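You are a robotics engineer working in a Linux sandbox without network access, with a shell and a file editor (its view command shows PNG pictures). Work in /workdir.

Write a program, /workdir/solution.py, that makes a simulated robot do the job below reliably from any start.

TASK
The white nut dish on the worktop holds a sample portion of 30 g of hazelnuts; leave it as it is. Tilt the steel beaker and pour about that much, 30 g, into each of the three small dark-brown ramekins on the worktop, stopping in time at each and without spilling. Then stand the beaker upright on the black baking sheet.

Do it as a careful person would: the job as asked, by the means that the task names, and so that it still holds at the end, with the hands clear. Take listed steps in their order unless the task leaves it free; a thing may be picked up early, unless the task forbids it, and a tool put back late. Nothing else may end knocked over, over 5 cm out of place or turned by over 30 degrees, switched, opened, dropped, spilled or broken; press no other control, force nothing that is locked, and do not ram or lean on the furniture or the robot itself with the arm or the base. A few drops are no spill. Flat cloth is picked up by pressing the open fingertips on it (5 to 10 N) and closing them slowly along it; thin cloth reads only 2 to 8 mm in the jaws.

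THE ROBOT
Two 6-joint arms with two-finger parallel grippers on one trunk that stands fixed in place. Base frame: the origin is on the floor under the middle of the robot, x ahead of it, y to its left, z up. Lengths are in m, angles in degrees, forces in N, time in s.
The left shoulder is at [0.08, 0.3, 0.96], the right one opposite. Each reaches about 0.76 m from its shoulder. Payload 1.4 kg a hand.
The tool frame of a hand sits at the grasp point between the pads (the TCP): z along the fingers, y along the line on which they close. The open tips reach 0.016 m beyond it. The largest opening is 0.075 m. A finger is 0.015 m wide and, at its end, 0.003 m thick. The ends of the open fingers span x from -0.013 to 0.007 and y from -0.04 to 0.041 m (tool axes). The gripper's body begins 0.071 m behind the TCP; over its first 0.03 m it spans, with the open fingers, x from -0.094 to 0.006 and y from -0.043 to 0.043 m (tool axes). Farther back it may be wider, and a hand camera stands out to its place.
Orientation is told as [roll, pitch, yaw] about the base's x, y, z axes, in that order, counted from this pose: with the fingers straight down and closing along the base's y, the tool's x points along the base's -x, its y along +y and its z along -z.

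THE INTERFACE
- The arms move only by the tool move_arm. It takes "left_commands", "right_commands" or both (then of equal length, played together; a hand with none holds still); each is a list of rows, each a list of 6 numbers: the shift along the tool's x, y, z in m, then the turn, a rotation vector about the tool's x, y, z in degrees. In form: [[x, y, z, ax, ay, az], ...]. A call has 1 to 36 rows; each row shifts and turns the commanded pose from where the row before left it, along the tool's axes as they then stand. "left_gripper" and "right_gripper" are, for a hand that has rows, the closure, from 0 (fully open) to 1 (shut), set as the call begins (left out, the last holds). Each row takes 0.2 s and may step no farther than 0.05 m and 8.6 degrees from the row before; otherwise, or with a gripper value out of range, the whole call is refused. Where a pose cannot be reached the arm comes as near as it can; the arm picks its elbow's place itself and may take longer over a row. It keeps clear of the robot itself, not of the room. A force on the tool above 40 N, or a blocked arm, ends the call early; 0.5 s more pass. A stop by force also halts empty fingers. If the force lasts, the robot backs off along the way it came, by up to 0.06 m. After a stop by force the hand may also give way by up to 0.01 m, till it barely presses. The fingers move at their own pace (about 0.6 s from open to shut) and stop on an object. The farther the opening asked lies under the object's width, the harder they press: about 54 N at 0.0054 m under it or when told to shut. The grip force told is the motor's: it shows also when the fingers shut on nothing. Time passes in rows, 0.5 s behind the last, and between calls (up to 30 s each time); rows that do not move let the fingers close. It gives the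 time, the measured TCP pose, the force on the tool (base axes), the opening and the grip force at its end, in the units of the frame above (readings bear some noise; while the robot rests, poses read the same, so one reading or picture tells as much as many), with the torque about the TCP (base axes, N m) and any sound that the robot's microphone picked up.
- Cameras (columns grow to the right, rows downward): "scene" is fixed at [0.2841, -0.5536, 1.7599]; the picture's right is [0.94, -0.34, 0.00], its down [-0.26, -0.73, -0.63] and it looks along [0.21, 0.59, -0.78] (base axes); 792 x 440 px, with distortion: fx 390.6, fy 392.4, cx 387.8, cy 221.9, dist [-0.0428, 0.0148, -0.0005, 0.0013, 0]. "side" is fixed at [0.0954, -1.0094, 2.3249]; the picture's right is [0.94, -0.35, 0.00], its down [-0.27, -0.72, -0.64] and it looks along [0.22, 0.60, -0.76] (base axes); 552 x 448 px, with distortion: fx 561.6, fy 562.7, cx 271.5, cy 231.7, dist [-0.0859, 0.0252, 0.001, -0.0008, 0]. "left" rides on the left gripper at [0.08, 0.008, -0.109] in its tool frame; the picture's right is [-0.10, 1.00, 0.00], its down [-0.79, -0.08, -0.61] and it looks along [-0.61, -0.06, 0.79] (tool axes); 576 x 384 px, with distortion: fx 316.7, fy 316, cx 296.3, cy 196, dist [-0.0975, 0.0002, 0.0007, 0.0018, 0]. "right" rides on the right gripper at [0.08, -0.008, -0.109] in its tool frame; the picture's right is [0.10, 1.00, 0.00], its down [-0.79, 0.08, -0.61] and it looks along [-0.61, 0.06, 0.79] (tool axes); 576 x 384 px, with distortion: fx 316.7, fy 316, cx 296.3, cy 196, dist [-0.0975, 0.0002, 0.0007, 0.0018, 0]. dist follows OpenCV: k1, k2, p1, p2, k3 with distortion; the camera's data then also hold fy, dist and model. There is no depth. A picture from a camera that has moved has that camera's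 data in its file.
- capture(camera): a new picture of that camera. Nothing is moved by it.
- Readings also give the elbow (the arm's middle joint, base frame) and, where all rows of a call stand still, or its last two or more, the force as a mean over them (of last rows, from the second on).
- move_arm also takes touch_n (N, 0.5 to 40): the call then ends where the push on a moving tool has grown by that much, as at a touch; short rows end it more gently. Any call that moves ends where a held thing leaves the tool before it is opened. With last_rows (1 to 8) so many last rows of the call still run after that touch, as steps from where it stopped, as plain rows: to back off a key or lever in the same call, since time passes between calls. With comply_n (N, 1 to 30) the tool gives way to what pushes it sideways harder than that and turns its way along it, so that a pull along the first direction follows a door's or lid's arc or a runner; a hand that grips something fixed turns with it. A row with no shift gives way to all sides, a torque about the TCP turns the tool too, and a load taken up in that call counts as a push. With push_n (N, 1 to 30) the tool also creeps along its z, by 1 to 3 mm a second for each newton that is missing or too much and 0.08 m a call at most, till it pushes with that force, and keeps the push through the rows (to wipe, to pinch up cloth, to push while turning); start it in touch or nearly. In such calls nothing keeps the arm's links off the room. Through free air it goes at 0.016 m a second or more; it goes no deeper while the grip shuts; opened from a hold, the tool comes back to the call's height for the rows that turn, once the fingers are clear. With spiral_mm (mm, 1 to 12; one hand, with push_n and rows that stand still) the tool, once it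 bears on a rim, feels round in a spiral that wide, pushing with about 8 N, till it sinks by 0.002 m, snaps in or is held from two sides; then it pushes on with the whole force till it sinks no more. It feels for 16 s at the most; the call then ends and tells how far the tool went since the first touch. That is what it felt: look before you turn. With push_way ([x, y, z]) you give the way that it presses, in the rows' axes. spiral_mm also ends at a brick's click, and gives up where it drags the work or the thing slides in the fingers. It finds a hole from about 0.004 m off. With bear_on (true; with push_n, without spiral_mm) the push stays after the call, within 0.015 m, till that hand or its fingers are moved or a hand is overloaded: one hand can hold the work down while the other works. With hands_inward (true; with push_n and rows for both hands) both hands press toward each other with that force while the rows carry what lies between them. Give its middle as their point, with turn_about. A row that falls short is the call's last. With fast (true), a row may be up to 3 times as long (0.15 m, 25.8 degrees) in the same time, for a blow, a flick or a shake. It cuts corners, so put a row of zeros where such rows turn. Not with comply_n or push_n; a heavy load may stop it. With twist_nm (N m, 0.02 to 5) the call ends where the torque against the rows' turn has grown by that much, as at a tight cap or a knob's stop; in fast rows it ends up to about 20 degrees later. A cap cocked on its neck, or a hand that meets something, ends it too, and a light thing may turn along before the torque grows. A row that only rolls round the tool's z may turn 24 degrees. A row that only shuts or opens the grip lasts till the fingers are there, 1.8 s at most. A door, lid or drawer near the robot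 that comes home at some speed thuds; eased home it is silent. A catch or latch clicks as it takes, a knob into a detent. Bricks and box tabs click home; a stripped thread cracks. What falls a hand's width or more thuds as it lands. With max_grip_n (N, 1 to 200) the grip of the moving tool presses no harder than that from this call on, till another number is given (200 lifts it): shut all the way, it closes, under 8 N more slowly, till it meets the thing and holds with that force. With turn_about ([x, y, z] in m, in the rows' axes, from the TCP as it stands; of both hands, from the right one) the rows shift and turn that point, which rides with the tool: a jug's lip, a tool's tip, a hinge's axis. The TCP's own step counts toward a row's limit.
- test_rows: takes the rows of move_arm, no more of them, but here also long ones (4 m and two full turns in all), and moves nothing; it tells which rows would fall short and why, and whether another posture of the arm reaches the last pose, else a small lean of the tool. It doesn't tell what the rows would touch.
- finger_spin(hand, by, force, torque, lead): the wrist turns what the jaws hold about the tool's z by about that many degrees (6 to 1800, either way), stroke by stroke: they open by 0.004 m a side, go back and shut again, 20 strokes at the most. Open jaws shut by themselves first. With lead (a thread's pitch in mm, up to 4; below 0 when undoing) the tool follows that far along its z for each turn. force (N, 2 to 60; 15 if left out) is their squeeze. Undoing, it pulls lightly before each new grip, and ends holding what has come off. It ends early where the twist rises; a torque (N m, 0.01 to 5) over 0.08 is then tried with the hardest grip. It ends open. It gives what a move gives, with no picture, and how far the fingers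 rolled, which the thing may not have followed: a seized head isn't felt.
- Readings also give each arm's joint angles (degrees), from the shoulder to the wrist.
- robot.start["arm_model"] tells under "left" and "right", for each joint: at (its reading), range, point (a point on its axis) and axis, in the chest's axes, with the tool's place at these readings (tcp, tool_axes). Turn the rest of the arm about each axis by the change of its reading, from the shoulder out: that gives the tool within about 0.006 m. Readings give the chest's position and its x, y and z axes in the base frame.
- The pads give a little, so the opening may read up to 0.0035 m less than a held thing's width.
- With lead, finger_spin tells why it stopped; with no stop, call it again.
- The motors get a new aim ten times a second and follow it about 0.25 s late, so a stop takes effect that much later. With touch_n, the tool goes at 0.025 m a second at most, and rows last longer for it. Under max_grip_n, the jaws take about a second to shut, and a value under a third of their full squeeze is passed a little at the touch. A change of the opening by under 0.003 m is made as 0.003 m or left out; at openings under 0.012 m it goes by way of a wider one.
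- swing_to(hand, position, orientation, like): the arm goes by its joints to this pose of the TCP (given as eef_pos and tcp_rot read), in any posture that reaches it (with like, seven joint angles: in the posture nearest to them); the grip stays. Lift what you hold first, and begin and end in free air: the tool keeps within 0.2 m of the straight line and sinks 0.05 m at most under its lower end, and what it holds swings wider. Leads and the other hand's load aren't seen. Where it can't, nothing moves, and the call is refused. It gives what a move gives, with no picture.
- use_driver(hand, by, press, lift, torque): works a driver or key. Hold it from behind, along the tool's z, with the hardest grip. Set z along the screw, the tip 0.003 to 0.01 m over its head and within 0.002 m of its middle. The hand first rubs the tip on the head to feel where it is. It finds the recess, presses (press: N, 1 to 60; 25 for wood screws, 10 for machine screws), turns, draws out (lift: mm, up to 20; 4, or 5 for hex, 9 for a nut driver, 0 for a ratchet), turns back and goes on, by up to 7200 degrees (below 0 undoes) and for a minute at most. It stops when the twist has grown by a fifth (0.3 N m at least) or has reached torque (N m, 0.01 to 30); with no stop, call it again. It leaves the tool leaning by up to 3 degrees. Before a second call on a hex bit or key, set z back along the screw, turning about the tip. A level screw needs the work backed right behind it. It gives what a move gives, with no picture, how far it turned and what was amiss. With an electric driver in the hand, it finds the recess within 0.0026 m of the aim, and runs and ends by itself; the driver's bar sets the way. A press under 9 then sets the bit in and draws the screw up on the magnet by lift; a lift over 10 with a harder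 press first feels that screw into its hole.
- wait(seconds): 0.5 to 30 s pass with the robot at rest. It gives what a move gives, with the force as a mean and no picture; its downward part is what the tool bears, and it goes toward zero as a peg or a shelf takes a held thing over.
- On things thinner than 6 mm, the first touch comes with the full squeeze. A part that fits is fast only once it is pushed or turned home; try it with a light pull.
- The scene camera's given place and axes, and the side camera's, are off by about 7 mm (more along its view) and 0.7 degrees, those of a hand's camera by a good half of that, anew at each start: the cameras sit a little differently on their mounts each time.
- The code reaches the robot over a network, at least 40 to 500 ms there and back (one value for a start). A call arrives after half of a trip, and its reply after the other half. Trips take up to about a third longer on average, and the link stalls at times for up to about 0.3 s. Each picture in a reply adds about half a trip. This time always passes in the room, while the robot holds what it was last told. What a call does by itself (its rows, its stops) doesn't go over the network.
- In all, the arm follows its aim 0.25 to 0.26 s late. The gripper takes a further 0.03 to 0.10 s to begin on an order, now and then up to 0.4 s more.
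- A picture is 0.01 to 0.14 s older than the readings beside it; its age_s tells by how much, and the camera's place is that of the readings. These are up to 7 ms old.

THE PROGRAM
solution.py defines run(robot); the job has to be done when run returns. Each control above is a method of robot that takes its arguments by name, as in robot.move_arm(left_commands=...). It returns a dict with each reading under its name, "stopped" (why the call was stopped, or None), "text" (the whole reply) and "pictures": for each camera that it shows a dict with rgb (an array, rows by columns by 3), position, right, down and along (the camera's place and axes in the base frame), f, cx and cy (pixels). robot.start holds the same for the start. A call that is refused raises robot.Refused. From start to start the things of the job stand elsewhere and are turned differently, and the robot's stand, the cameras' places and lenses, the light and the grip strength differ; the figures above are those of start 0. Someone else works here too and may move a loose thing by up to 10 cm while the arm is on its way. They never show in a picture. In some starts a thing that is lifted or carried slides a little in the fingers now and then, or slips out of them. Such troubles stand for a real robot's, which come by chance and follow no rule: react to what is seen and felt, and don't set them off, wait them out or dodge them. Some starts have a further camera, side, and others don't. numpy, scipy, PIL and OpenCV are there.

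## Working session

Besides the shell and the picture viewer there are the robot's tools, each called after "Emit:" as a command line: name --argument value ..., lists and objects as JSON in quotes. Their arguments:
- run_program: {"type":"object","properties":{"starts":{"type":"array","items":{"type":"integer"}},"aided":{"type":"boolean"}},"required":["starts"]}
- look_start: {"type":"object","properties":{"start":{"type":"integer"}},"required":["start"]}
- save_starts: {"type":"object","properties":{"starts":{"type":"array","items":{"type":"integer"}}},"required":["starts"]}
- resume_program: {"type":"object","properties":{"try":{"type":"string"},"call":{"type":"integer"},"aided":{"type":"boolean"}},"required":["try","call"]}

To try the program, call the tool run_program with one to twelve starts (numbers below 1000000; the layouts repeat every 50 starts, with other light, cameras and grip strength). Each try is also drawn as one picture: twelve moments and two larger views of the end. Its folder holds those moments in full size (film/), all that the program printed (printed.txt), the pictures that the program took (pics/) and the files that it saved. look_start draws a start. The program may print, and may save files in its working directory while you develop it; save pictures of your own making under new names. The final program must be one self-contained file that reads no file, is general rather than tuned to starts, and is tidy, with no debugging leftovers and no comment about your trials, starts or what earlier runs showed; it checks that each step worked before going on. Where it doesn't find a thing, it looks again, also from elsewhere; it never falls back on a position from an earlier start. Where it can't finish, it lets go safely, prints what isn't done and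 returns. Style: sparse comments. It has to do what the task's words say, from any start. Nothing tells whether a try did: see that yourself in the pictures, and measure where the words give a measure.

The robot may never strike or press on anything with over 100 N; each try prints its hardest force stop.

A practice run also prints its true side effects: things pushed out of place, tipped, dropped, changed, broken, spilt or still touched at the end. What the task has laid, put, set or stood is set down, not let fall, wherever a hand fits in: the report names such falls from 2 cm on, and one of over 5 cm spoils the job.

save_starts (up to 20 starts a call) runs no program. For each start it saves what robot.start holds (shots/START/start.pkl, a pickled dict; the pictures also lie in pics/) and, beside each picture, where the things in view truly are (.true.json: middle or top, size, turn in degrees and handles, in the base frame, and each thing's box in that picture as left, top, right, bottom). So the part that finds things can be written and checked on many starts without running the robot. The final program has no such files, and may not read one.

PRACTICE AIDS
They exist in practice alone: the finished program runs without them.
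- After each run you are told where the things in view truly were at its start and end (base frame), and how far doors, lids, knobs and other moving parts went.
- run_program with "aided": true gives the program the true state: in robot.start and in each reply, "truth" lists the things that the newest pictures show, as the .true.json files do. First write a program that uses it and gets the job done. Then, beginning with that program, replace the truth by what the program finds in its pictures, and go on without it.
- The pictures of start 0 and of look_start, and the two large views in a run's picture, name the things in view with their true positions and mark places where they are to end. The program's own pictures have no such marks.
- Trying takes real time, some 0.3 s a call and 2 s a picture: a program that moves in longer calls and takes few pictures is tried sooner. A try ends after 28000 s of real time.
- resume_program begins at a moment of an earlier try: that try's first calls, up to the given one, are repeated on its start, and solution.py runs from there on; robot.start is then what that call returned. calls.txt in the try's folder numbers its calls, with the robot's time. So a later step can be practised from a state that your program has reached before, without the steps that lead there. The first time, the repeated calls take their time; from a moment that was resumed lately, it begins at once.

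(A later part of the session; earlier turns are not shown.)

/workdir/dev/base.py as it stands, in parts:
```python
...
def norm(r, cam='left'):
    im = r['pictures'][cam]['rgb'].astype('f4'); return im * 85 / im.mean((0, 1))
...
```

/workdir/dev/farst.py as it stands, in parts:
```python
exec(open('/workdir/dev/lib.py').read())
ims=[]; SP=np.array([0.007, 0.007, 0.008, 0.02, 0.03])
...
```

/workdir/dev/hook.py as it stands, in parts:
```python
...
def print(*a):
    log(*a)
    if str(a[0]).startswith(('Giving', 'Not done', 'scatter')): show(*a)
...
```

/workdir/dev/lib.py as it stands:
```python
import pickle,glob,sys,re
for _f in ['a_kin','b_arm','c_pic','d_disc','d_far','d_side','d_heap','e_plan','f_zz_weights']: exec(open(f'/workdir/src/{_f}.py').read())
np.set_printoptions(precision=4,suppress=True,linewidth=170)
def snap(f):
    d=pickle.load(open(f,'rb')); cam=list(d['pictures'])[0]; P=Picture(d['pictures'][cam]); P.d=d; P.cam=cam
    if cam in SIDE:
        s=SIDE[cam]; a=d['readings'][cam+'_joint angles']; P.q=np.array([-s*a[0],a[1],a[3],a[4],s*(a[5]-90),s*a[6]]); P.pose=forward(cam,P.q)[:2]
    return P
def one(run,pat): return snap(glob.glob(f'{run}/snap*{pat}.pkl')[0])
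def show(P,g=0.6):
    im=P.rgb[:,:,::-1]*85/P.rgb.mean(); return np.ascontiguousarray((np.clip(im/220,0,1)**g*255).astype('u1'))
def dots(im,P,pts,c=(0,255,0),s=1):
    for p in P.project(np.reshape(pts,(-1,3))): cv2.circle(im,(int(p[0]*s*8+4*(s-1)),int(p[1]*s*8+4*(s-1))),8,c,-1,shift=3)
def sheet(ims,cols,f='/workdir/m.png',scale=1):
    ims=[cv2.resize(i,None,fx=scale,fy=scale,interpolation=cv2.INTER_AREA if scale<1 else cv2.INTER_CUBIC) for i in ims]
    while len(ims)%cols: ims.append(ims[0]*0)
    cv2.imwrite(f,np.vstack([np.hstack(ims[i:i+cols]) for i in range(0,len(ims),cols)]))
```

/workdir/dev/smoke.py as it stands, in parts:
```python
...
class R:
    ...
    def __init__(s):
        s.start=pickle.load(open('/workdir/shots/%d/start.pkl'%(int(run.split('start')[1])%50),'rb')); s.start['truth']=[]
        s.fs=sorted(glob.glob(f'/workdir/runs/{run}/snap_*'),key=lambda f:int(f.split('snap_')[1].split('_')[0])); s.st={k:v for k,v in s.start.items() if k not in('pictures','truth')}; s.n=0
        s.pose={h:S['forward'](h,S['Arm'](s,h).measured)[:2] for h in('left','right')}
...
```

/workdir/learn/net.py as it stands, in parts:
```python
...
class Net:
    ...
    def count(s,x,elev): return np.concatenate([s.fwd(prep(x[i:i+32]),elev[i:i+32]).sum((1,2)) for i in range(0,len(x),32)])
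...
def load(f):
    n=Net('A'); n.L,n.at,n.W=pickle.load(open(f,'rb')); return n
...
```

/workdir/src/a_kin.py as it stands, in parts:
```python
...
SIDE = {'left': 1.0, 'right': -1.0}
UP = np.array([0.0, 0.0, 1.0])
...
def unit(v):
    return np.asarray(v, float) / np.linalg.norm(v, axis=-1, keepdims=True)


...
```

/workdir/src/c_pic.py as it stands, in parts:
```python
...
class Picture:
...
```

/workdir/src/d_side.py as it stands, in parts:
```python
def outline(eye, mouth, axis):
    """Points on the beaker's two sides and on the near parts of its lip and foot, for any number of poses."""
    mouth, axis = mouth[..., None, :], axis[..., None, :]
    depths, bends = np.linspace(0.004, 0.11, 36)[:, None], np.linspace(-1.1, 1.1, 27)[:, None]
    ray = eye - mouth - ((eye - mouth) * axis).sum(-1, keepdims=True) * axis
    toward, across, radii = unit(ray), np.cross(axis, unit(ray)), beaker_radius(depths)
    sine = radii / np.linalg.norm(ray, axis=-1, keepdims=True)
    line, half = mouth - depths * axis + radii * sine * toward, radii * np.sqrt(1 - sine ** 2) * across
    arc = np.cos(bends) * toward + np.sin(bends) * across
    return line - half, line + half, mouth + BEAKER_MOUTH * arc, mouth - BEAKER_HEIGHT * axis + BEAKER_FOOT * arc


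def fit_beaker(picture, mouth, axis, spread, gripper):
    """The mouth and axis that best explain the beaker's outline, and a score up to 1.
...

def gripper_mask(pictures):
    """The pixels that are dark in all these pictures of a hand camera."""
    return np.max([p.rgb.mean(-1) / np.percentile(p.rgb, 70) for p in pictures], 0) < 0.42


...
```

Emit:
run_program --starts '[13,63,113,18,68,81]' --aided true

```text
start 13: the program ran to its end; ended at 38 s after 30 calls; force stops 1, the hardest at 40 N; side effects: none; picture: runs/023_start13/film.png
truly, at the start (base frame, m): steel beaker middle [0.8, -0.069, 0.983], turned 2.0 degrees; ramekin middle [0.529, 0.049, 0.941], turned 140.0 degrees; ramekin middle [0.556, 0.206, 0.941], turned -84.0 degrees; ramekin middle [0.707, 0.094, 0.941], turned 0.0 degrees; small baking sheet middle [0.682, -0.356, 0.93], turned 78.0 degrees; food box cupboard drawer middle [0.7, -0.265, 0.793], slid to 0.0 (shut 0.0, open 0.41); bowl cupboard drawer middle [0.699, 0.25, 0.792], slid to 0.0 (shut 0.0, open 0.41)
truly, at the end (base frame, m): steel beaker middle [0.802, -0.069, 0.983], turned 5.0 degrees; ramekin middle [0.529, 0.049, 0.941], turned 140.0 degrees; ramekin middle [0.556, 0.206, 0.941], turned -84.0 degrees; ramekin middle [0.707, 0.094, 0.941], turned 0.0 degrees; small baking sheet middle [0.682, -0.356, 0.93], turned 78.0 degrees; nut dish middle [0.86, 0.08, 0.943], turned 0.0 degrees; tomato middle [1.023, -0.047, 0.944], turned 0.0 degrees; food box cupboard drawer middle [0.7, -0.265, 0.793], slid to 0.0 (shut 0.0, open 0.41); water bottle middle [1.12, -0.155, 1.046], turned -70.0 degrees; spotted mug middle [0.96, -0.386, 0.974], turned -130.0 degrees; switch middle [1.047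, 0.16, 0.954], turned to 0.0 degrees (shut 0.0, open 14.0); kettle base cord middle [1.127, 0.048, 0.959]; lid middle [1.12, -0.155, 1.168], turned -70.0 degrees; kettle base plug middle [1.162, -0.03, 1.125], turned -90.0 degrees; glass kettle middle [1.031, 0.235, 1.039], turned -78.0 degrees; bowl cupboard drawer middle [0.699, 0.25, 0.792], slid to 0.0 (shut 0.0, open 0.41)
truly, parts that move: food box cupboard drawer slides from 0 (shut) to 410 (open) mm: 0 at the start, 0 to 0 on the way, 0 at the end; bowl cupboard drawer slides from 0 (shut) to 410 (open) mm: 0 at the start, 0 to 0 on the way, 0 at the end; switch turns from 0 (shut) to 14 (open) degrees: 0 at the start, 0 to 0 on the way, 0 at the end; lid turns from 0 (shut) to 82 (open) degrees: -0 at the start, -0 to -0 on the way, -0 at the end
right s 1.00 true d 775
  65 ah 64 lat -3.3 dep 8 | d 783 z 1088 miss [-1,1,-1] F 2 q3 55
  30 ah 35 lat -4.2 dep 10 | d 778 z 1086 miss [2,-3,2] F 1 q3 37
  s1.00 ah 27 lat -0.9 dep 37 | d 780 z 1094 miss [0,2,16] F 16 q3 29
  T the right arm was stopped: stopped in row 1 (right hand): the force on the tool passed its
 c30 t38 real 77

start 63: the program ran to its end; ended at 18 s after 17 calls; force stops 0; side effects: none; picture: runs/023_start63/film.png
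truly, at the start (base frame, m): steel beaker middle [0.8, -0.069, 0.983], turned 2.0 degrees; ramekin middle [0.529, 0.049, 0.941], turned 140.0 degrees; ramekin middle [0.556, 0.206, 0.941], turned -84.0 degrees; ramekin middle [0.707, 0.094, 0.941], turned 0.0 degrees; small baking sheet middle [0.682, -0.356, 0.93], turned 78.0 degrees; food box cupboard drawer middle [0.7, -0.265, 0.793], slid to 0.0 (shut 0.0, open 0.41); bowl cupboard drawer middle [0.699, 0.25, 0.792], slid to 0.0 (shut 0.0, open 0.41); front right hob knob middle [0.491, 0.66, 0.805], turned to -0.0 degrees (shut 0.0, open 240.0)
truly, at the end (base frame, m): steel beaker middle [0.8, -0.069, 0.983], turned 2.0 degrees; ramekin middle [0.529, 0.049, 0.941], turned 140.0 degrees; ramekin middle [0.556, 0.206, 0.941], turned -84.0 degrees; ramekin middle [0.707, 0.094, 0.941], turned 0.0 degrees; small baking sheet middle [0.682, -0.356, 0.93], turned 78.0 degrees; nut dish middle [0.86, 0.08, 0.943], turned 0.0 degrees; tomato middle [1.023, -0.047, 0.944], turned 0.0 degrees; sticky note middle [0.74, -0.035, 1.505], turned -90.0 degrees; lid middle [1.12, -0.155, 1.168], turned -70.0 degrees; food box cupboard drawer middle [0.7, -0.265, 0.793], slid to 0.0 (shut 0.0, open 0.41); water bottle middle [1.12, -0.155, 1.046], turned -70.0 degrees; kettle base plug middle [1.162, -0.03, 1.125], turned -90.0 degrees; spotted mug middle [0.96, -0.386, 0.974], turned -130.0 degrees; switch middle [1.047, 0.16, 0.954], turned to 0.0 degrees (shut 0.0, open 14.0); lid middle [1.027, 0.26, 1.138], turned to -0.0 degrees (shut 0.0, open 82.0); kettle base cord middle [1.127, 0.048, 0.959]
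truly, parts that move: food box cupboard drawer slides from 0 (shut) to 410 (open) mm: 0 at the start, 0 to 0 on the way, 0 at the end; bowl cupboard drawer slides from 0 (shut) to 410 (open) mm: 0 at the start, 0 to 0 on the way, 0 at the end; front right hob knob turns from 0 (shut) to 240 (open) degrees: -0 at the start, -0 to -0 on the way, -0 at the end; switch turns from 0 (shut) to 14 (open) degrees: 0 at the start, 0 to 0 on the way, 0 at the end; lid turns from 0 (shut) to 82 (open) degrees: -0 at the start, -0 to -0 on the way, -0 at the end
  T the beaker is not where it was seen
 c17 t18 real 41

start 113: the program ran to its end; ended at 26 s after 18 calls; force stops 0; side effects: none; picture: runs/023_start113/film.png
truly, at the start (base frame, m): steel beaker middle [0.8, -0.069, 0.983], turned 2.0 degrees; ramekin middle [0.529, 0.049, 0.941], turned 140.0 degrees; ramekin middle [0.556, 0.206, 0.941], turned -84.0 degrees; ramekin middle [0.707, 0.094, 0.941], turned 0.0 degrees; small baking sheet middle [0.682, -0.356, 0.93], turned 78.0 degrees; food box cupboard drawer middle [0.7, -0.265, 0.793], slid to 0.0 (shut 0.0, open 0.41); bowl cupboard drawer middle [0.699, 0.25, 0.792], slid to 0.0 (shut 0.0, open 0.41)
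truly, at the end (base frame, m): steel beaker middle [0.803, -0.069, 0.983], turned -1.0 degrees; ramekin middle [0.529, 0.049, 0.941], turned 140.0 degrees; ramekin middle [0.556, 0.206, 0.941], turned -84.0 degrees; ramekin middle [0.707, 0.094, 0.941], turned 0.0 degrees; small baking sheet middle [0.682, -0.356, 0.93], turned 78.0 degrees; nut dish middle [0.86, 0.08, 0.943], turned 0.0 degrees; tomato middle [1.023, -0.047, 0.944], turned 0.0 degrees; food box cupboard drawer middle [0.7, -0.265, 0.793], slid to 0.0 (shut 0.0, open 0.41); spotted mug middle [0.96, -0.386, 0.974], turned -130.0 degrees; water bottle middle [1.12, -0.155, 1.046], turned -70.0 degrees; switch middle [1.047, 0.16, 0.954], turned to 0.0 degrees (shut 0.0, open 14.0); kettle base cord middle [1.127, 0.048, 0.959]; bowl cupboard drawer middle [0.699, 0.25, 0.792], slid to 0.0 (shut 0.0, open 0.41); glass kettle middle [1.031, 0.235, 1.039], turned -78.0 degrees; kettle base middle [1.025, 0.265, 0.929], turned -78.0 degrees
truly, parts that move: food box cupboard drawer slides from 0 (shut) to 410 (open) mm: 0 at the start, 0 to 0 on the way, 0 at the end; bowl cupboard drawer slides from 0 (shut) to 410 (open) mm: 0 at the start, 0 to 0 on the way, 0 at the end; switch turns from 0 (shut) to 14 (open) degrees: 0 at the start, 0 to 0 on the way, 0 at the end; lid turns from 0 (shut) to 82 (open) degrees: -0 at the start, -0 to -0 on the way, -0 at the end; lid turns from 0 (shut) to 82 (open) degrees: -0 at the start, -0 to -0 on the way, -0 at the end
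right s 1.00 true d 775
  65 ah 91 lat -9.9 dep 54 | d 808 z 1132 miss [0,-1,1] F 9 q3 57
  T the right arm was stopped: stopped in row 1 (right hand): the arm was blocked; the command
 c18 t26 real 57

start 18: the program ran to its end; ended at 50 s after 34 calls; force stops 0; side effects: none; picture: runs/023_start18/film.png
truly, at the start (base frame, m): steel beaker middle [0.753, 0.019, 0.983], turned 111.0 degrees; ramekin middle [0.585, 0.121, 0.941], turned -81.0 degrees; ramekin middle [0.595, 0.264, 0.941], turned 83.0 degrees; ramekin middle [0.773, 0.181, 0.941], turned 5.0 degrees; small baking sheet middle [0.709, -0.198, 0.93], turned 167.0 degrees; bowl cupboard drawer middle [0.749, 0.4, 0.792], slid to 0.0 (shut 0.0, open 0.41); food box cupboard drawer middle [0.75, -0.115, 0.793], slid to 0.0 (shut 0.0, open 0.41)
truly, at the end (base frame, m): steel beaker middle [0.683, 0.024, 0.983], turned 109.0 degrees; ramekin middle [0.585, 0.121, 0.941], turned -81.0 degrees; ramekin middle [0.595, 0.264, 0.941], turned 83.0 degrees; ramekin middle [0.773, 0.181, 0.941], turned 5.0 degrees; small baking sheet middle [0.709, -0.198, 0.93], turned 167.0 degrees; food box cupboard drawer middle [0.75, -0.115, 0.793], slid to 0.0 (shut 0.0, open 0.41); nut dish middle [0.91, 0.23, 0.943], turned 0.0 degrees; sticky note middle [0.79, 0.115, 1.505], turned -90.0 degrees; tomato middle [1.073, 0.103, 0.944], turned 0.0 degrees; spotted mug middle [1.01, -0.236, 0.974], turned -130.0 degrees
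truly, parts that move: bowl cupboard drawer slides from 0 (shut) to 410 (open) mm: 0 at the start, 0 to 0 on the way, 0 at the end; food box cupboard drawer slides from 0 (shut) to 410 (open) mm: 0 at the start, 0 to 0 on the way, 0 at the end
left s 1.00 true d 748
  65 ah 88 lat -0.7 dep 15 | d 773 z 1036 miss [0,0,-4] F 5 q3 74
  30 ah 34 lat 1.9 dep 15 | d 768 z 1040 miss [-1,0,1] F 2 q3 48
  s1.00? ah 13 lat -2.0 dep 9 | d 768 z 1040 miss [1,-2,-1] F 10 q3 27
  s1.18 ah 8 lat -2.8 dep 3 | d 766 z 1039 miss [0,-1,-4] F 15 q3 30
  s1.36 ah 13 lat -2.5 dep 11 | d 770 z 1047 miss [1,2,-7] F 11 q3 36
  closed 67.5 F 8
solution.py:489: RuntimeWarning: invalid value encountered in sqrt
  line, half = mouth - depths * axis + radii * sine * toward, radii * np.sqrt(1 - sine ** 2) * across
  T the left arm was stopped: stopped in row 1 (left hand): the held thing left the tool; the 
 c34 t50 real 107

start 68: the program ran to its end; ended at 38 s after 26 calls; force stops 0; side effects: steel beaker is still touched; picture: runs/023_start68/film.png
truly, at the start (base frame, m): steel beaker middle [0.753, 0.019, 0.983], turned 111.0 degrees; ramekin middle [0.585, 0.121, 0.941], turned -81.0 degrees; ramekin middle [0.595, 0.264, 0.941], turned 83.0 degrees; ramekin middle [0.773, 0.181, 0.941], turned 5.0 degrees; small baking sheet middle [0.709, -0.198, 0.93], turned 167.0 degrees; bowl cupboard drawer middle [0.749, 0.4, 0.792], slid to 0.0 (shut 0.0, open 0.41); food box cupboard drawer middle [0.75, -0.115, 0.793], slid to 0.0 (shut 0.0, open 0.41)
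truly, at the end (base frame, m): steel beaker middle [0.758, 0.001, 0.983], turned 86.0 degrees; ramekin middle [0.585, 0.121, 0.941], turned -81.0 degrees; ramekin middle [0.595, 0.264, 0.941], turned 83.0 degrees; ramekin middle [0.773, 0.181, 0.941], turned 5.0 degrees; small baking sheet middle [0.709, -0.198, 0.93], turned 167.0 degrees; nut dish middle [0.91, 0.23, 0.943], turned 0.0 degrees; food box cupboard drawer middle [0.75, -0.115, 0.793], slid to 0.0 (shut 0.0, open 0.41); tomato middle [1.073, 0.103, 0.944], turned 0.0 degrees; spotted mug middle [1.01, -0.236, 0.974], turned -130.0 degrees; water bottle middle [1.17, -0.005, 1.046], turned -70.0 degrees; lid middle [1.17, -0.005, 1.168], turned -70.0 degrees
truly, parts that move: bowl cupboard drawer slides from 0 (shut) to 410 (open) mm: 0 at the start, 0 to 0 on the way, 0 at the end; food box cupboard drawer slides from 0 (shut) to 410 (open) mm: 0 at the start, 0 to 0 on the way, 0 at the end
left s 0.95 true d 748
  65 ah 73 lat 3.5 dep 10 | d 757 z 1029 miss [0,2,-9] F 7 q3 74
  30 ah 50 lat 0.6 dep 22 | d 767 z 1040 miss [0,0,-1] F 8 q3 59
  s0.95 ah 17 lat -7.6 dep 4 | d 768 z 1044 miss [0,0,-12] F 1 q3 33
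  closed 0.8 F 3
  T no hold
 c26 t38 real 77

start 81: the program ran to its end; ended at 45 s after 37 calls; force stops 0; side effects: none; picture: runs/023_start81/film.png
truly, at the start (base frame, m): steel beaker middle [0.761, -0.003, 0.983], turned 165.0 degrees; ramekin middle [0.562, 0.078, 0.941], turned 176.0 degrees; ramekin middle [0.583, 0.246, 0.941], turned 104.0 degrees; ramekin middle [0.709, 0.163, 0.941], turned -75.0 degrees; small baking sheet middle [0.664, -0.249, 0.929], turned -52.0 degrees; bowl cupboard drawer middle [0.749, 0.3, 0.792], slid to 0.0 (shut 0.0, open 0.41); food box cupboard drawer middle [0.75, -0.215, 0.793], slid to 0.0 (shut 0.0, open 0.41)
truly, at the end (base frame, m): steel beaker middle [0.699, -0.032, 0.983], turned 165.0 degrees; ramekin middle [0.562, 0.078, 0.941], turned 176.0 degrees; ramekin middle [0.583, 0.246, 0.941], turned 104.0 degrees; ramekin middle [0.709, 0.163, 0.941], turned -75.0 degrees; small baking sheet middle [0.664, -0.249, 0.929], turned -52.0 degrees; food box cupboard drawer middle [0.75, -0.215, 0.793], slid to 0.0 (shut 0.0, open 0.41); nut dish middle [0.91, 0.13, 0.943], turned 0.0 degrees; sticky note middle [0.79, 0.015, 1.505], turned -90.0 degrees
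truly, parts that move: bowl cupboard drawer slides from 0 (shut) to 410 (open) mm: 0 at the start, 0 to 0 on the way, 0 at the end; food box cupboard drawer slides from 0 (shut) to 410 (open) mm: 0 at the start, 0 to 0 on the way, 0 at the end; switch turns from 0 (shut) to 14 (open) degrees: 0 at the start, 0 to 0 on the way, 0 at the end
right s 1.00 true d 761
  65 ah 76 lat -3.3 dep 23 | d 776 z 1054 miss [0,1,1] F 8 q3 72
  30 ah 36 lat 0.4 dep 9 | d 771 z 1054 miss [0,1,-2] F 6 q3 51
  s1.00 ah 3 lat -2.4 dep 2 | d 765 z 1045 miss [-1,0,1] F 8 q3 24
  s1.18 ah 9 lat 1.1 dep 11 | d 766 z 1048 miss [-2,0,-1] F 18 q3 40
  s1.36 ah 9 lat 0.7 dep 1 | d 765 z 1045 miss [0,1,-5] F 3 q3 44
  closed 71.0 F 7
solution.py:489: RuntimeWarning: invalid value encountered in sqrt
  line, half = mouth - depths * axis + radii * sine * toward, radii * np.sqrt(1 - sine ** 2) * across
  T the beaker is not seen standing where it was put
 c37 t45 real 111
```

```bash
cd /workdir && cat > dev/pics.py <<'E'
exec(open('/workdir/dev/lib.py').read())
ims=[]
for run,pat,n in eval(sys.argv[1]):
    fs=[f for f in sorted(glob.glob(f'/workdir/runs/{run}/snap_*'),key=lambda f:int(f.split('snap_')[1].split('_')[0])) if re.search(pat,f.split('/')[-1])]
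    for f in fs[n] if isinstance(n,slice) else fs[:n]:
        P=snap(f); im=cv2.resize(show(P),(576,384)); cv2.putText(im,'%s c%d'%(run.split('start')[1],P.d['call']),(5,28),0,1,(0,255,255),2); ims.append(im)
sheet(ims,int(sys.argv[2]),scale=float(sys.argv[3]))
E
python dev/pics.py "[('023_start63','beaker',3),('023_start113','beaker|standing',3),('023_start13','standing',3),('023_start68','standing',3),('023_start18','standing',5),('023_start81','standing|lift|put',8)]" 5 .48; cat runs/023_start113/log.txt runs/023_start81/log.txt runs/023_start18/log.txt | cut -c1-150
```

```text
far c4 [[525,49],[554,206],[704,95]] [799,-72] [680,-360]
   !! 18 stopped in row 1 (right hand): the arm was blocked; the commanded pose is now the measured one
Estimated portions: 30 g, 30 g, 30 g
far c4 [[560,73],[581,244],[708,160]] [761,-7] [665,-255]
lift c28 load 0.25 o71.0 d2 sw-3
Estimated portions: 30 g, 30 g, 30 g
far c4 [[607,252],[784,170],[597,112]] [765,7] [730,-225]
lift c31 load 0.33 o67.5 d15 sw-3
   !! 34 stopped in row 1 (left hand): the held thing left the tool; the commanded pose is now the measured one
Estimated portions: 30 g, 30 g, 30 g
```

View /workdir/m.png

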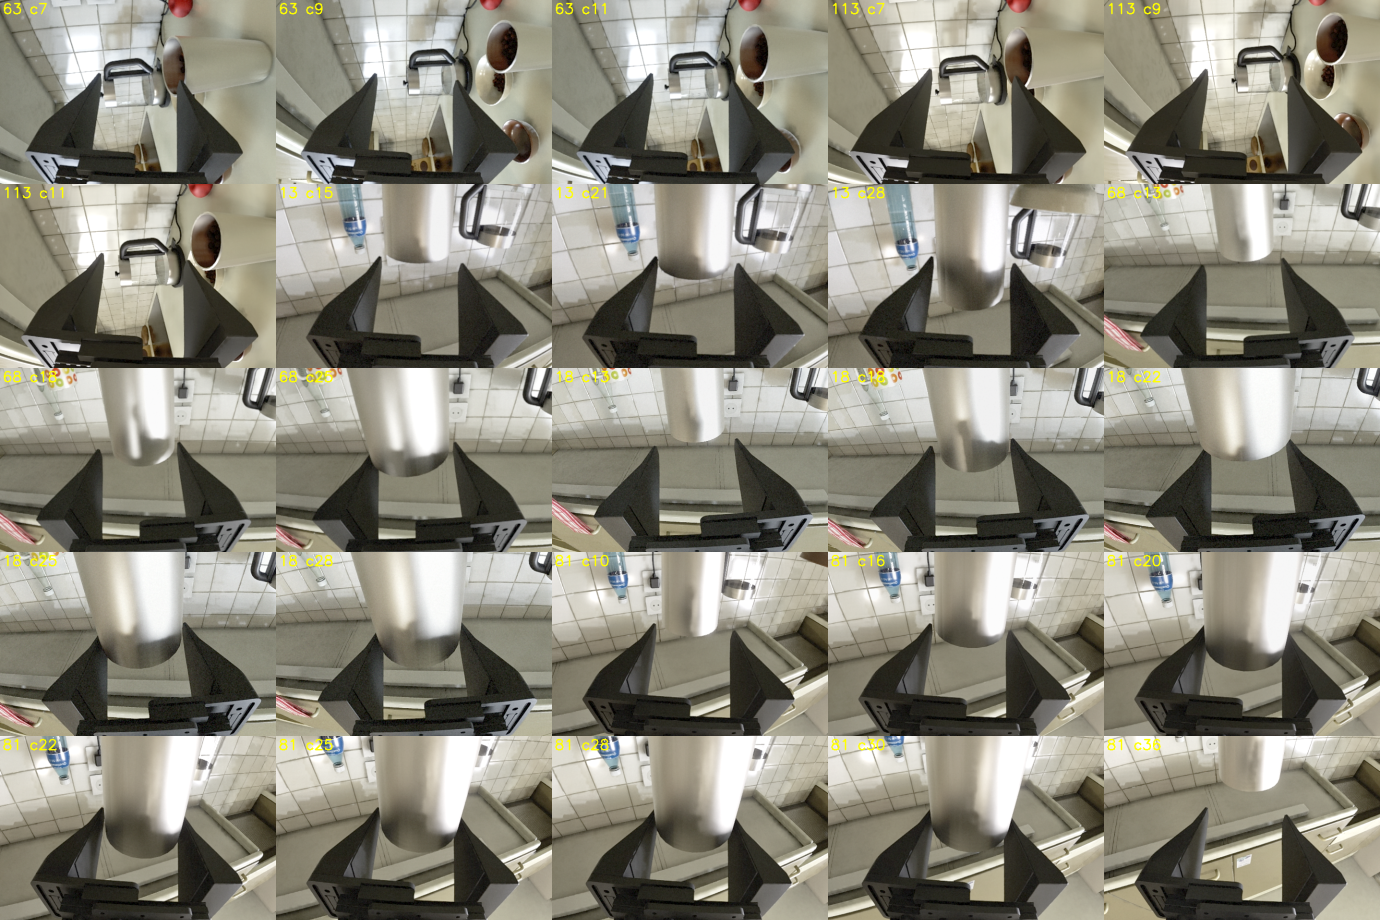

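```bash
cd /workdir && python - <<'E'
def sub(f, a, b, n=1):
    s=open(f).read(); assert s.count(a)>=1, (f,a); open(f,'w').write(s.replace(a,b,n))
sub('src/d_side.py',"sine = radii / np.linalg.norm(ray, axis=-1, keepdims=True)","sine = np.minimum(radii / np.linalg.norm(ray, axis=-1, keepdims=True), 1)")
E
cat > dev/near.py <<'E'
exec(open('/workdir/dev/lib.py').read())
ims=[]; SP=np.array([0.007, 0.007, 0.008, 0.02, 0.03])
for run in sys.argv[1:]:
    fs=sorted(glob.glob(f'/workdir/runs/{run}/snap_*'),key=lambda f:int(f.split('snap_')[1].split('_')[0])); mask=None
    st=pickle.load(open('/workdir/shots/%d/start.pkl'%(int(run.split('start')[1])%50),'rb')); ev={h:[Picture(st['pictures'][h])] for h in SIDE}
    for f in fs:
        if 'beaker' in f: P=snap(f); ev[P.cam][1:]=[P]
        if 'standing' not in f: continue
        P=snap(f); p,R=P.pose
        if mask is None: mask=gripper_mask(ev[P.cam]+[P]); continue
        o=''; im=show(P); fw=unit(R[:,2]*[1,1,0])
        for sp,c in (SP,(0,0,255)),(SP*[1.3,1,1,4,2],(0,255,0)):
            m,a,sc=fit_beaker(P,P.d['extra'],UP,sp,mask); v=m-p
            o+=' | ah %.0f lat %.1f dep %.0f lean %.1f %.1f sc %.2f'%(1000*v@fw,1000*v@R[:,1],1000*v[2],np.degrees(a@fw),np.degrees(a@R[:,1]),sc)
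            for pts in outline(P.eye,m,a): dots(im,P,pts[::2],c)
        print(run,P.d['call'],'pitch %.0f'%np.degrees(-np.arcsin(R[2,2])),o); cv2.putText(im,str(P.d['call']),(5,28),0,1,(0,255,255),2); ims.append(cv2.resize(im,(576,384)))
sheet(ims,4,scale=.55)
E
python dev/near.py 023_start13 023_start18 023_start68 023_start81
```

```text
023_start13 21 pitch -1  | ah 35 lat 0.1 dep 10 lean 0.1 2.3 sc 0.75 | ah 32 lat -1.0 dep 6 lean 1.6 4.7 sc 0.79
023_start13 28 pitch -0  | ah 27 lat 3.3 dep 37 lean -0.0 4.3 sc 0.84 | ah 24 lat 4.0 dep 35 lean -2.7 5.0 sc 0.84
023_start18 18 pitch -2  | ah 34 lat 2.8 dep 16 lean 0.3 2.4 sc 0.72 | ah 34 lat 2.9 dep 16 lean -0.2 2.5 sc 0.73
023_start18 22 pitch -2  | ah -4 lat 1.0 dep 12 lean -0.4 1.4 sc 0.68 | ah -7 lat 1.0 dep 11 lean -5.2 2.3 sc 0.71
023_start18 25 pitch -6  | ah 8 lat -1.7 dep 3 lean -0.5 1.6 sc 0.74 | ah 8 lat -1.6 dep 3 lean -1.9 2.0 sc 0.75
023_start18 28 pitch -10  | ah 14 lat -1.6 dep 11 lean 0.9 0.4 sc 0.73 | ah 7 lat 1.7 dep 1 lean 5.1 -0.8 sc 0.73
023_start68 18 pitch -1  | ah 39 lat -0.5 dep 12 lean 0.6 -1.1 sc 0.74 | ah 51 lat -3.8 dep 22 lean 1.1 -0.4 sc 0.74
023_start68 25 pitch -2  | ah 17 lat -11.9 dep 4 lean -0.2 -0.4 sc 0.73 | ah 16 lat -11.8 dep 4 lean -0.6 -0.3 sc 0.73
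023_start81 16 pitch -2  | ah 36 lat 2.3 dep 9 lean 0.2 0.4 sc 0.76 | ah 35 lat 2.5 dep 8 lean -4.1 2.2 sc 0.78
023_start81 20 pitch -2  | ah 4 lat -0.3 dep 2 lean 0.7 1.4 sc 0.81 | ah 6 lat -0.0 dep 4 lean 3.8 1.6 sc 0.82
023_start81 22 pitch -6  | ah 9 lat 3.0 dep 11 lean 0.3 2.8 sc 0.87 | ah 11 lat 2.9 dep 11 lean 4.6 2.0 sc 0.88
023_start81 25 pitch -11  | ah 10 lat 2.7 dep 2 lean 1.4 2.1 sc 0.81 | ah 11 lat 2.9 dep 2 lean 2.7 2.4 sc 0.82
023_start81 36 pitch -15  | ah 80 lat 2.4 dep -3 lean -0.5 0.4 sc 0.64 | ah 84 lat 4.6 dep 2 lean -2.5 3.8 sc 0.67
```

View /workdir/m.png

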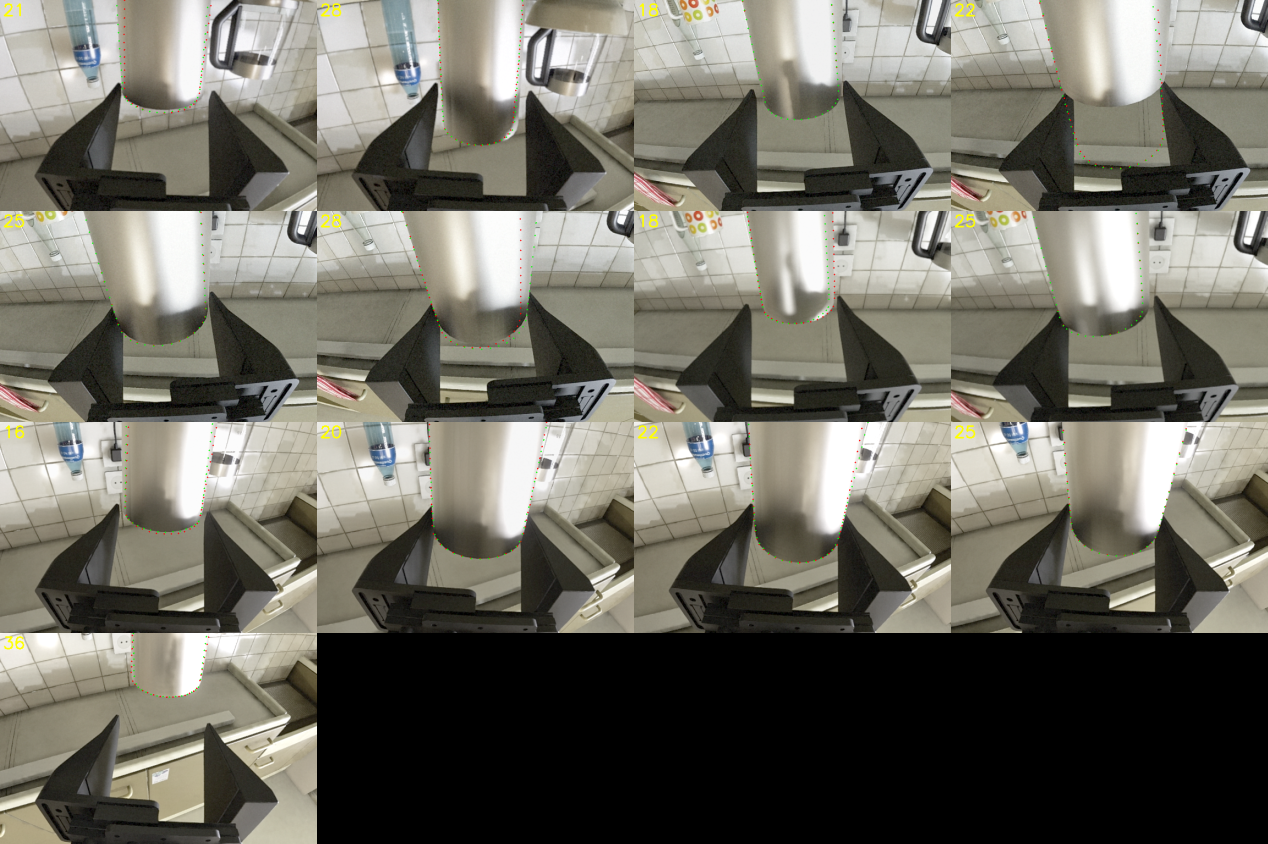

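```bash
cd /workdir; ls; wc -l src/*; cat dev/mk.sh; cat src/a_kin.py src/b_arm.py
```

```text
dev
learn
m.png
m1.png
m2.png
old
pics
runs
shots
solution.py
src
start0
  134 src/a_kin.py
   97 src/b_arm.py
   34 src/c_pic.py
   87 src/d_disc.py
   95 src/d_far.py
   32 src/d_heap.py
   61 src/d_side.py
  158 src/e_plan.py
  248 src/f_hand.py
  199 src/f_job.py
  264 src/f_zz_weights.py
 1409 total
#!/bin/bash
cd /workdir; cat src/[a-f]_*.py "$@" > solution.py; python -c "exec(open('solution.py').read())" && echo built
"""Pours a 30 g portion of hazelnuts into each of three ramekins and stands the beaker on the sheet."""
import base64
import itertools

import cv2
import numpy as np
from scipy.optimize import least_squares, linear_sum_assignment
from scipy.spatial.transform import Rotation

TOP = 0.92
BEAKER_HEIGHT, BEAKER_FOOT, BEAKER_MOUTH = 0.125, 0.028, 0.036
RAMEKIN_HEIGHT, RAMEKIN_RADIUS = 0.041, 0.044
SHEET_SIZE, SHEET_HEIGHT = (0.24, 0.18), 0.018
WORK_AREA = np.array([0.62, 0.0, TOP])
PORTION = 30.0
ENOUGH = PORTION - 3

SIDE = {'left': 1.0, 'right': -1.0}
UP = np.array([0.0, 0.0, 1.0])
FINGERS_DOWN = np.diag([-1.0, 1.0, -1.0])
LIMITS = np.array([[-140, 140], [-85, 115], [16, 170], [-84, 84], [-84, 84], [-116.5, 116.5]])
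UPPER_ARM, FOREARM, WRIST_TO_TCP = 0.264, np.array([0.245, 0.0, 0.06]), np.array([0.044, 0.0, 0.1663])
BENT, STRETCHED = 20.0, 11.0
STIFFNESS = np.array([80.0, 80, 80, 10, 10, 10])
FRICTION = np.array([0.3, 0.7, 0.45, 0.5, 0.4, 0.3])
PARKED, READY = np.array([0.0, -40, 129, 58, 0, 0]), np.array([0.0, -25, 100, 45, 0, 0])


class Trouble(Exception):
    """A step has failed, and may work after a new look."""


class Hopeless(Exception):
    """The job cannot be finished."""


# Kinematics. A posture q holds the six joint angles in degrees; a pose is (position, axes).

def turn(axis, degrees):
    angle = np.radians(degrees)
    i, j = (axis + 1) % 3, (axis + 2) % 3
    m = np.zeros(np.shape(angle) + (3, 3))
    m[..., axis, axis] = 1
    m[..., i, i] = m[..., j, j] = np.cos(angle)
    m[..., j, i], m[..., i, j] = np.sin(angle), -np.sin(angle)
    return m


def unit(v):
    return np.asarray(v, float) / np.linalg.norm(v, axis=-1, keepdims=True)


def distance(a, b):
    return np.linalg.norm(np.asarray(a)[..., :2] - np.asarray(b)[..., :2], axis=-1)


def at_height(xy, z):
    return np.array([xy[0], xy[1], z])


def beaker_radius(depth):
    return BEAKER_MOUTH - (BEAKER_MOUTH - BEAKER_FOOT) * depth / BEAKER_HEIGHT


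def arm_base(hand):
    return np.array([0.06, 0.3 * SIDE[hand], 0.96])


def bearing(hand, place):
    away = np.asarray(place)[:2] - arm_base(hand)[:2]
    return np.degrees(np.arctan2(away[1], away[0]))


def forward(hand, q):
    """The tool's pose and points along the forearm and wrist."""
    q = np.asarray(q, float)
    axes = turn(2, q[..., 0]) @ turn(1, q[..., 1])
    elbow = arm_base(hand) + turn(2, q[..., 0]) @ [0.02, 0, 0] + axes @ [0, 0, UPPER_ARM]
    axes = axes @ turn(1, q[..., 2] - 90)
    links = [elbow + axes @ (FOREARM * [share, 1, 1]) for share in (0.5, 0.75, 1)]
    axes = axes @ turn(1, q[..., 3] - 90)
    wrist = links[-1] + axes @ [0, 0, -0.074]
    links.append(wrist + axes @ [0.05, 0, 0])
    axes = axes @ turn(0, q[..., 4]) @ turn(2, q[..., 5]) @ FINGERS_DOWN
    return wrist + axes @ WRIST_TO_TCP, axes, np.stack(links, -2)


def inverse(hand, position, axes, least_bend=BENT):
    """The posture for a pose, or the nearest one that leaves the elbow bent: a stretched arm misreads forces."""
    wrist = position - axes @ WRIST_TO_TCP - arm_base(hand)
    q1 = np.degrees(np.arctan2(wrist[1], wrist[0]))
    m = turn(2, -q1) @ axes
    pitch = np.degrees(np.arctan2(-m[0, 2], -m[2, 2]))
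    m = turn(1, -pitch) @ m
    q5, q6 = np.degrees([np.arcsin(np.clip(m[1, 2], -1, 1)), np.arctan2(-m[0, 1], -m[0, 0])])
    out = np.hypot(wrist[0], wrist[1]) - 0.02 + 0.074 * np.sin(np.radians(pitch))
    up = wrist[2] + 0.074 * np.cos(np.radians(pitch))
    fore = np.linalg.norm(FOREARM)
    cosine = (out ** 2 + up ** 2 - UPPER_ARM ** 2 - fore ** 2) / (2 * UPPER_ARM * fore)
    bend = np.arccos(np.clip(cosine, -1, np.cos(np.radians(least_bend))))
    q2 = np.degrees(np.arctan2(out, up) - np.arctan2(fore * np.sin(bend), UPPER_ARM + fore * np.cos(bend)))
    q3 = np.degrees(bend + np.arctan2(FOREARM[2], FOREARM[0]))
    return np.array([q1, q2, q3, (pitch - q2 - q3) % 360 - 180, q5, q6])


def joint_room(postures):
    """Degrees left to the nearest limit; negative for a pose out of reach."""
    q = np.atleast_2d(postures)
    return min((q - LIMITS[:, 0] - [0, 0, 19, 0, 0, 0]).min(), (LIMITS[:, 1] - q).min())


def shortfall(hand, position, axes):
    """How far a pose lies beyond the arm's reach; 1 where a joint's limit is in the way."""
    q = inverse(hand, position, axes)
    if np.any((q < LIMITS[:, 0]) | (q > LIMITS[:, 1])):
        return 1.0
    return round(float(np.linalg.norm(forward(hand, q)[0] - position)), 4)


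def hand_axes(heading, pitch, roll=0.0):
    return turn(2, heading) @ turn(1, pitch - 90) @ turn(2, roll) @ FINGERS_DOWN


def camera_mount(hand):
    """The hand camera's place in the tool frame, and its right, down and along axes as rows."""
    s = SIDE[hand]
    u, _, v = np.linalg.svd([[-0.10 * s, 1, 0], [-0.79, -0.08 * s, -0.61], [-0.61, -0.06 * s, 0.79]])
    return np.array([0.08, 0.008 * s, -0.109]), u @ v


def droop(hand, q, load):
    """How far each joint gives under a load (kg) at the tool."""
    height = forward(hand, np.vstack([q, q + 0.01 * np.eye(6)]))[0][:, 2]
    return np.degrees(-9.81 * load * (height[1:] - height[0]) / np.radians(0.01) / STIFFNESS)


class Arm:
    """Moves one arm through postures, allowing for its droop and friction."""

    def __init__(self, robot, hand):
        self.robot, self.hand = robot, hand
        self.load, self.adrift = 0.0, False
        self.take(robot.start)
        self.restart()

    def take(self, reply):
        s, angles = SIDE[self.hand], reply[self.hand + '_joint angles']
        self.measured = np.array([-s * angles[0], angles[1], angles[3], angles[4], s * (angles[5] - 90), s * angles[6]])
        self.opening = reply[self.hand + '_opening']

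    def restart(self):
        self.q, self.lead, self.trim = self.measured.copy(), np.zeros(6), np.zeros(6)
        self.command = forward(self.hand, self.q - droop(self.hand, self.q, self.load))[:2]

    def anchor(self):
        """Makes the robot's commanded pose the one kept here again."""
        position, axes = self.command
        angles = Rotation.from_matrix(axes @ FINGERS_DOWN).as_euler('xyz', degrees=True)
        self.take(self.robot.swing_to(hand=self.hand, position=position.tolist(), orientation=angles.tolist()))
        self.adrift = False

    @property
    def pose(self):
        return forward(self.hand, self.measured)[:2]

    def rows(self, postures, fast):
        rows = []
        for q in postures:
            self.lead = np.clip(self.lead + 3 * (q - self.q), -FRICTION, FRICTION)
            self.q = np.array(q, float)
            aim = q - droop(self.hand, q, self.load) + self.lead + self.trim
            position, axes, _ = forward(self.hand, np.clip(aim, LIMITS[:, 0] - 1, LIMITS[:, 1] + 1))
            shift = self.command[1].T @ (position - self.command[0])
            spin = Rotation.from_matrix(self.command[1].T @ axes).as_rotvec(degrees=True)
            parts = int(max(np.linalg.norm(shift) / 0.0499, np.linalg.norm(spin) / 8.59) / (3 if fast else 1)) + 1
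            for k in range(parts):
                done = Rotation.from_rotvec(spin * k / parts, degrees=True).as_matrix()
                rows.append([float(v) for v in np.r_[done.T @ shift, spin] / parts])
            self.command = position, axes
        return rows

    def follow(self, postures, closure=None, fast=False, **options):
        rows = self.rows(postures, fast)
        for first in range(0, len(rows), 36):
            order = {self.hand + '_commands': rows[first:first + 36], 'fast': fast, **options}
            if closure is not None:
                order[self.hand + '_gripper'] = closure
            reply = self.robot.move_arm(**order)
            self.take(reply)
            if reply['stopped']:
                self.restart()
                self.adrift = True
                raise Trouble(f'the {self.hand} arm was stopped: {reply["stopped"]}')
            self.adrift |= 'out of reach' in reply['text']

    def steps(self, start, end, stride=0.042, angle=7.5):
        """Postures along the straight way in joint space, one for each row."""
        for count in itertools.count(1):
            path = np.linspace(start, end, count + 1)
            positions, axes, _ = forward(self.hand, path)
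            spins = Rotation.from_matrix(np.swapaxes(axes[:-1], 1, 2) @ axes[1:]).magnitude()
            if np.linalg.norm(np.diff(positions, axis=0), axis=1).max() < stride and np.degrees(spins.max()) < angle:
                return list(path[1:])

    def way(self, *postures, **pace):
        stops = [self.q, *postures]
        return [q for start, end in zip(stops, stops[1:]) for q in self.steps(start, end, **pace)]

    def go(self, *postures, closure=None, **pace):
        self.follow(self.way(*postures, **pace), closure)

    def miss(self):
        return forward(self.hand, self.q)[0] - self.pose[0]

    def settle(self, within=0.002, tries=3):
        for _ in range(tries):
            if np.linalg.norm(self.miss()) < within:
                return
            error = self.q - self.measured
            stuck = np.abs(error) > 0.12
            self.trim += np.where(stuck, np.where(error * self.lead > 0, 0.9, 0.3) * error, 0)
            self.lead = np.where(stuck, FRICTION * np.sign(error), self.lead)
            self.follow([self.q])

    def weigh(self, trust=1.0):
        """Corrects the load from how far the wrist hangs below its posture."""
        per_kg = droop(self.hand, self.q, 1.0)
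        self.load = float(np.clip(self.load + trust * (self.measured - self.q)[3] / per_kg[3], 0.05, 0.5))

    def picture(self):
        return Picture(self.robot.capture(camera=self.hand)['pictures'][self.hand])
```

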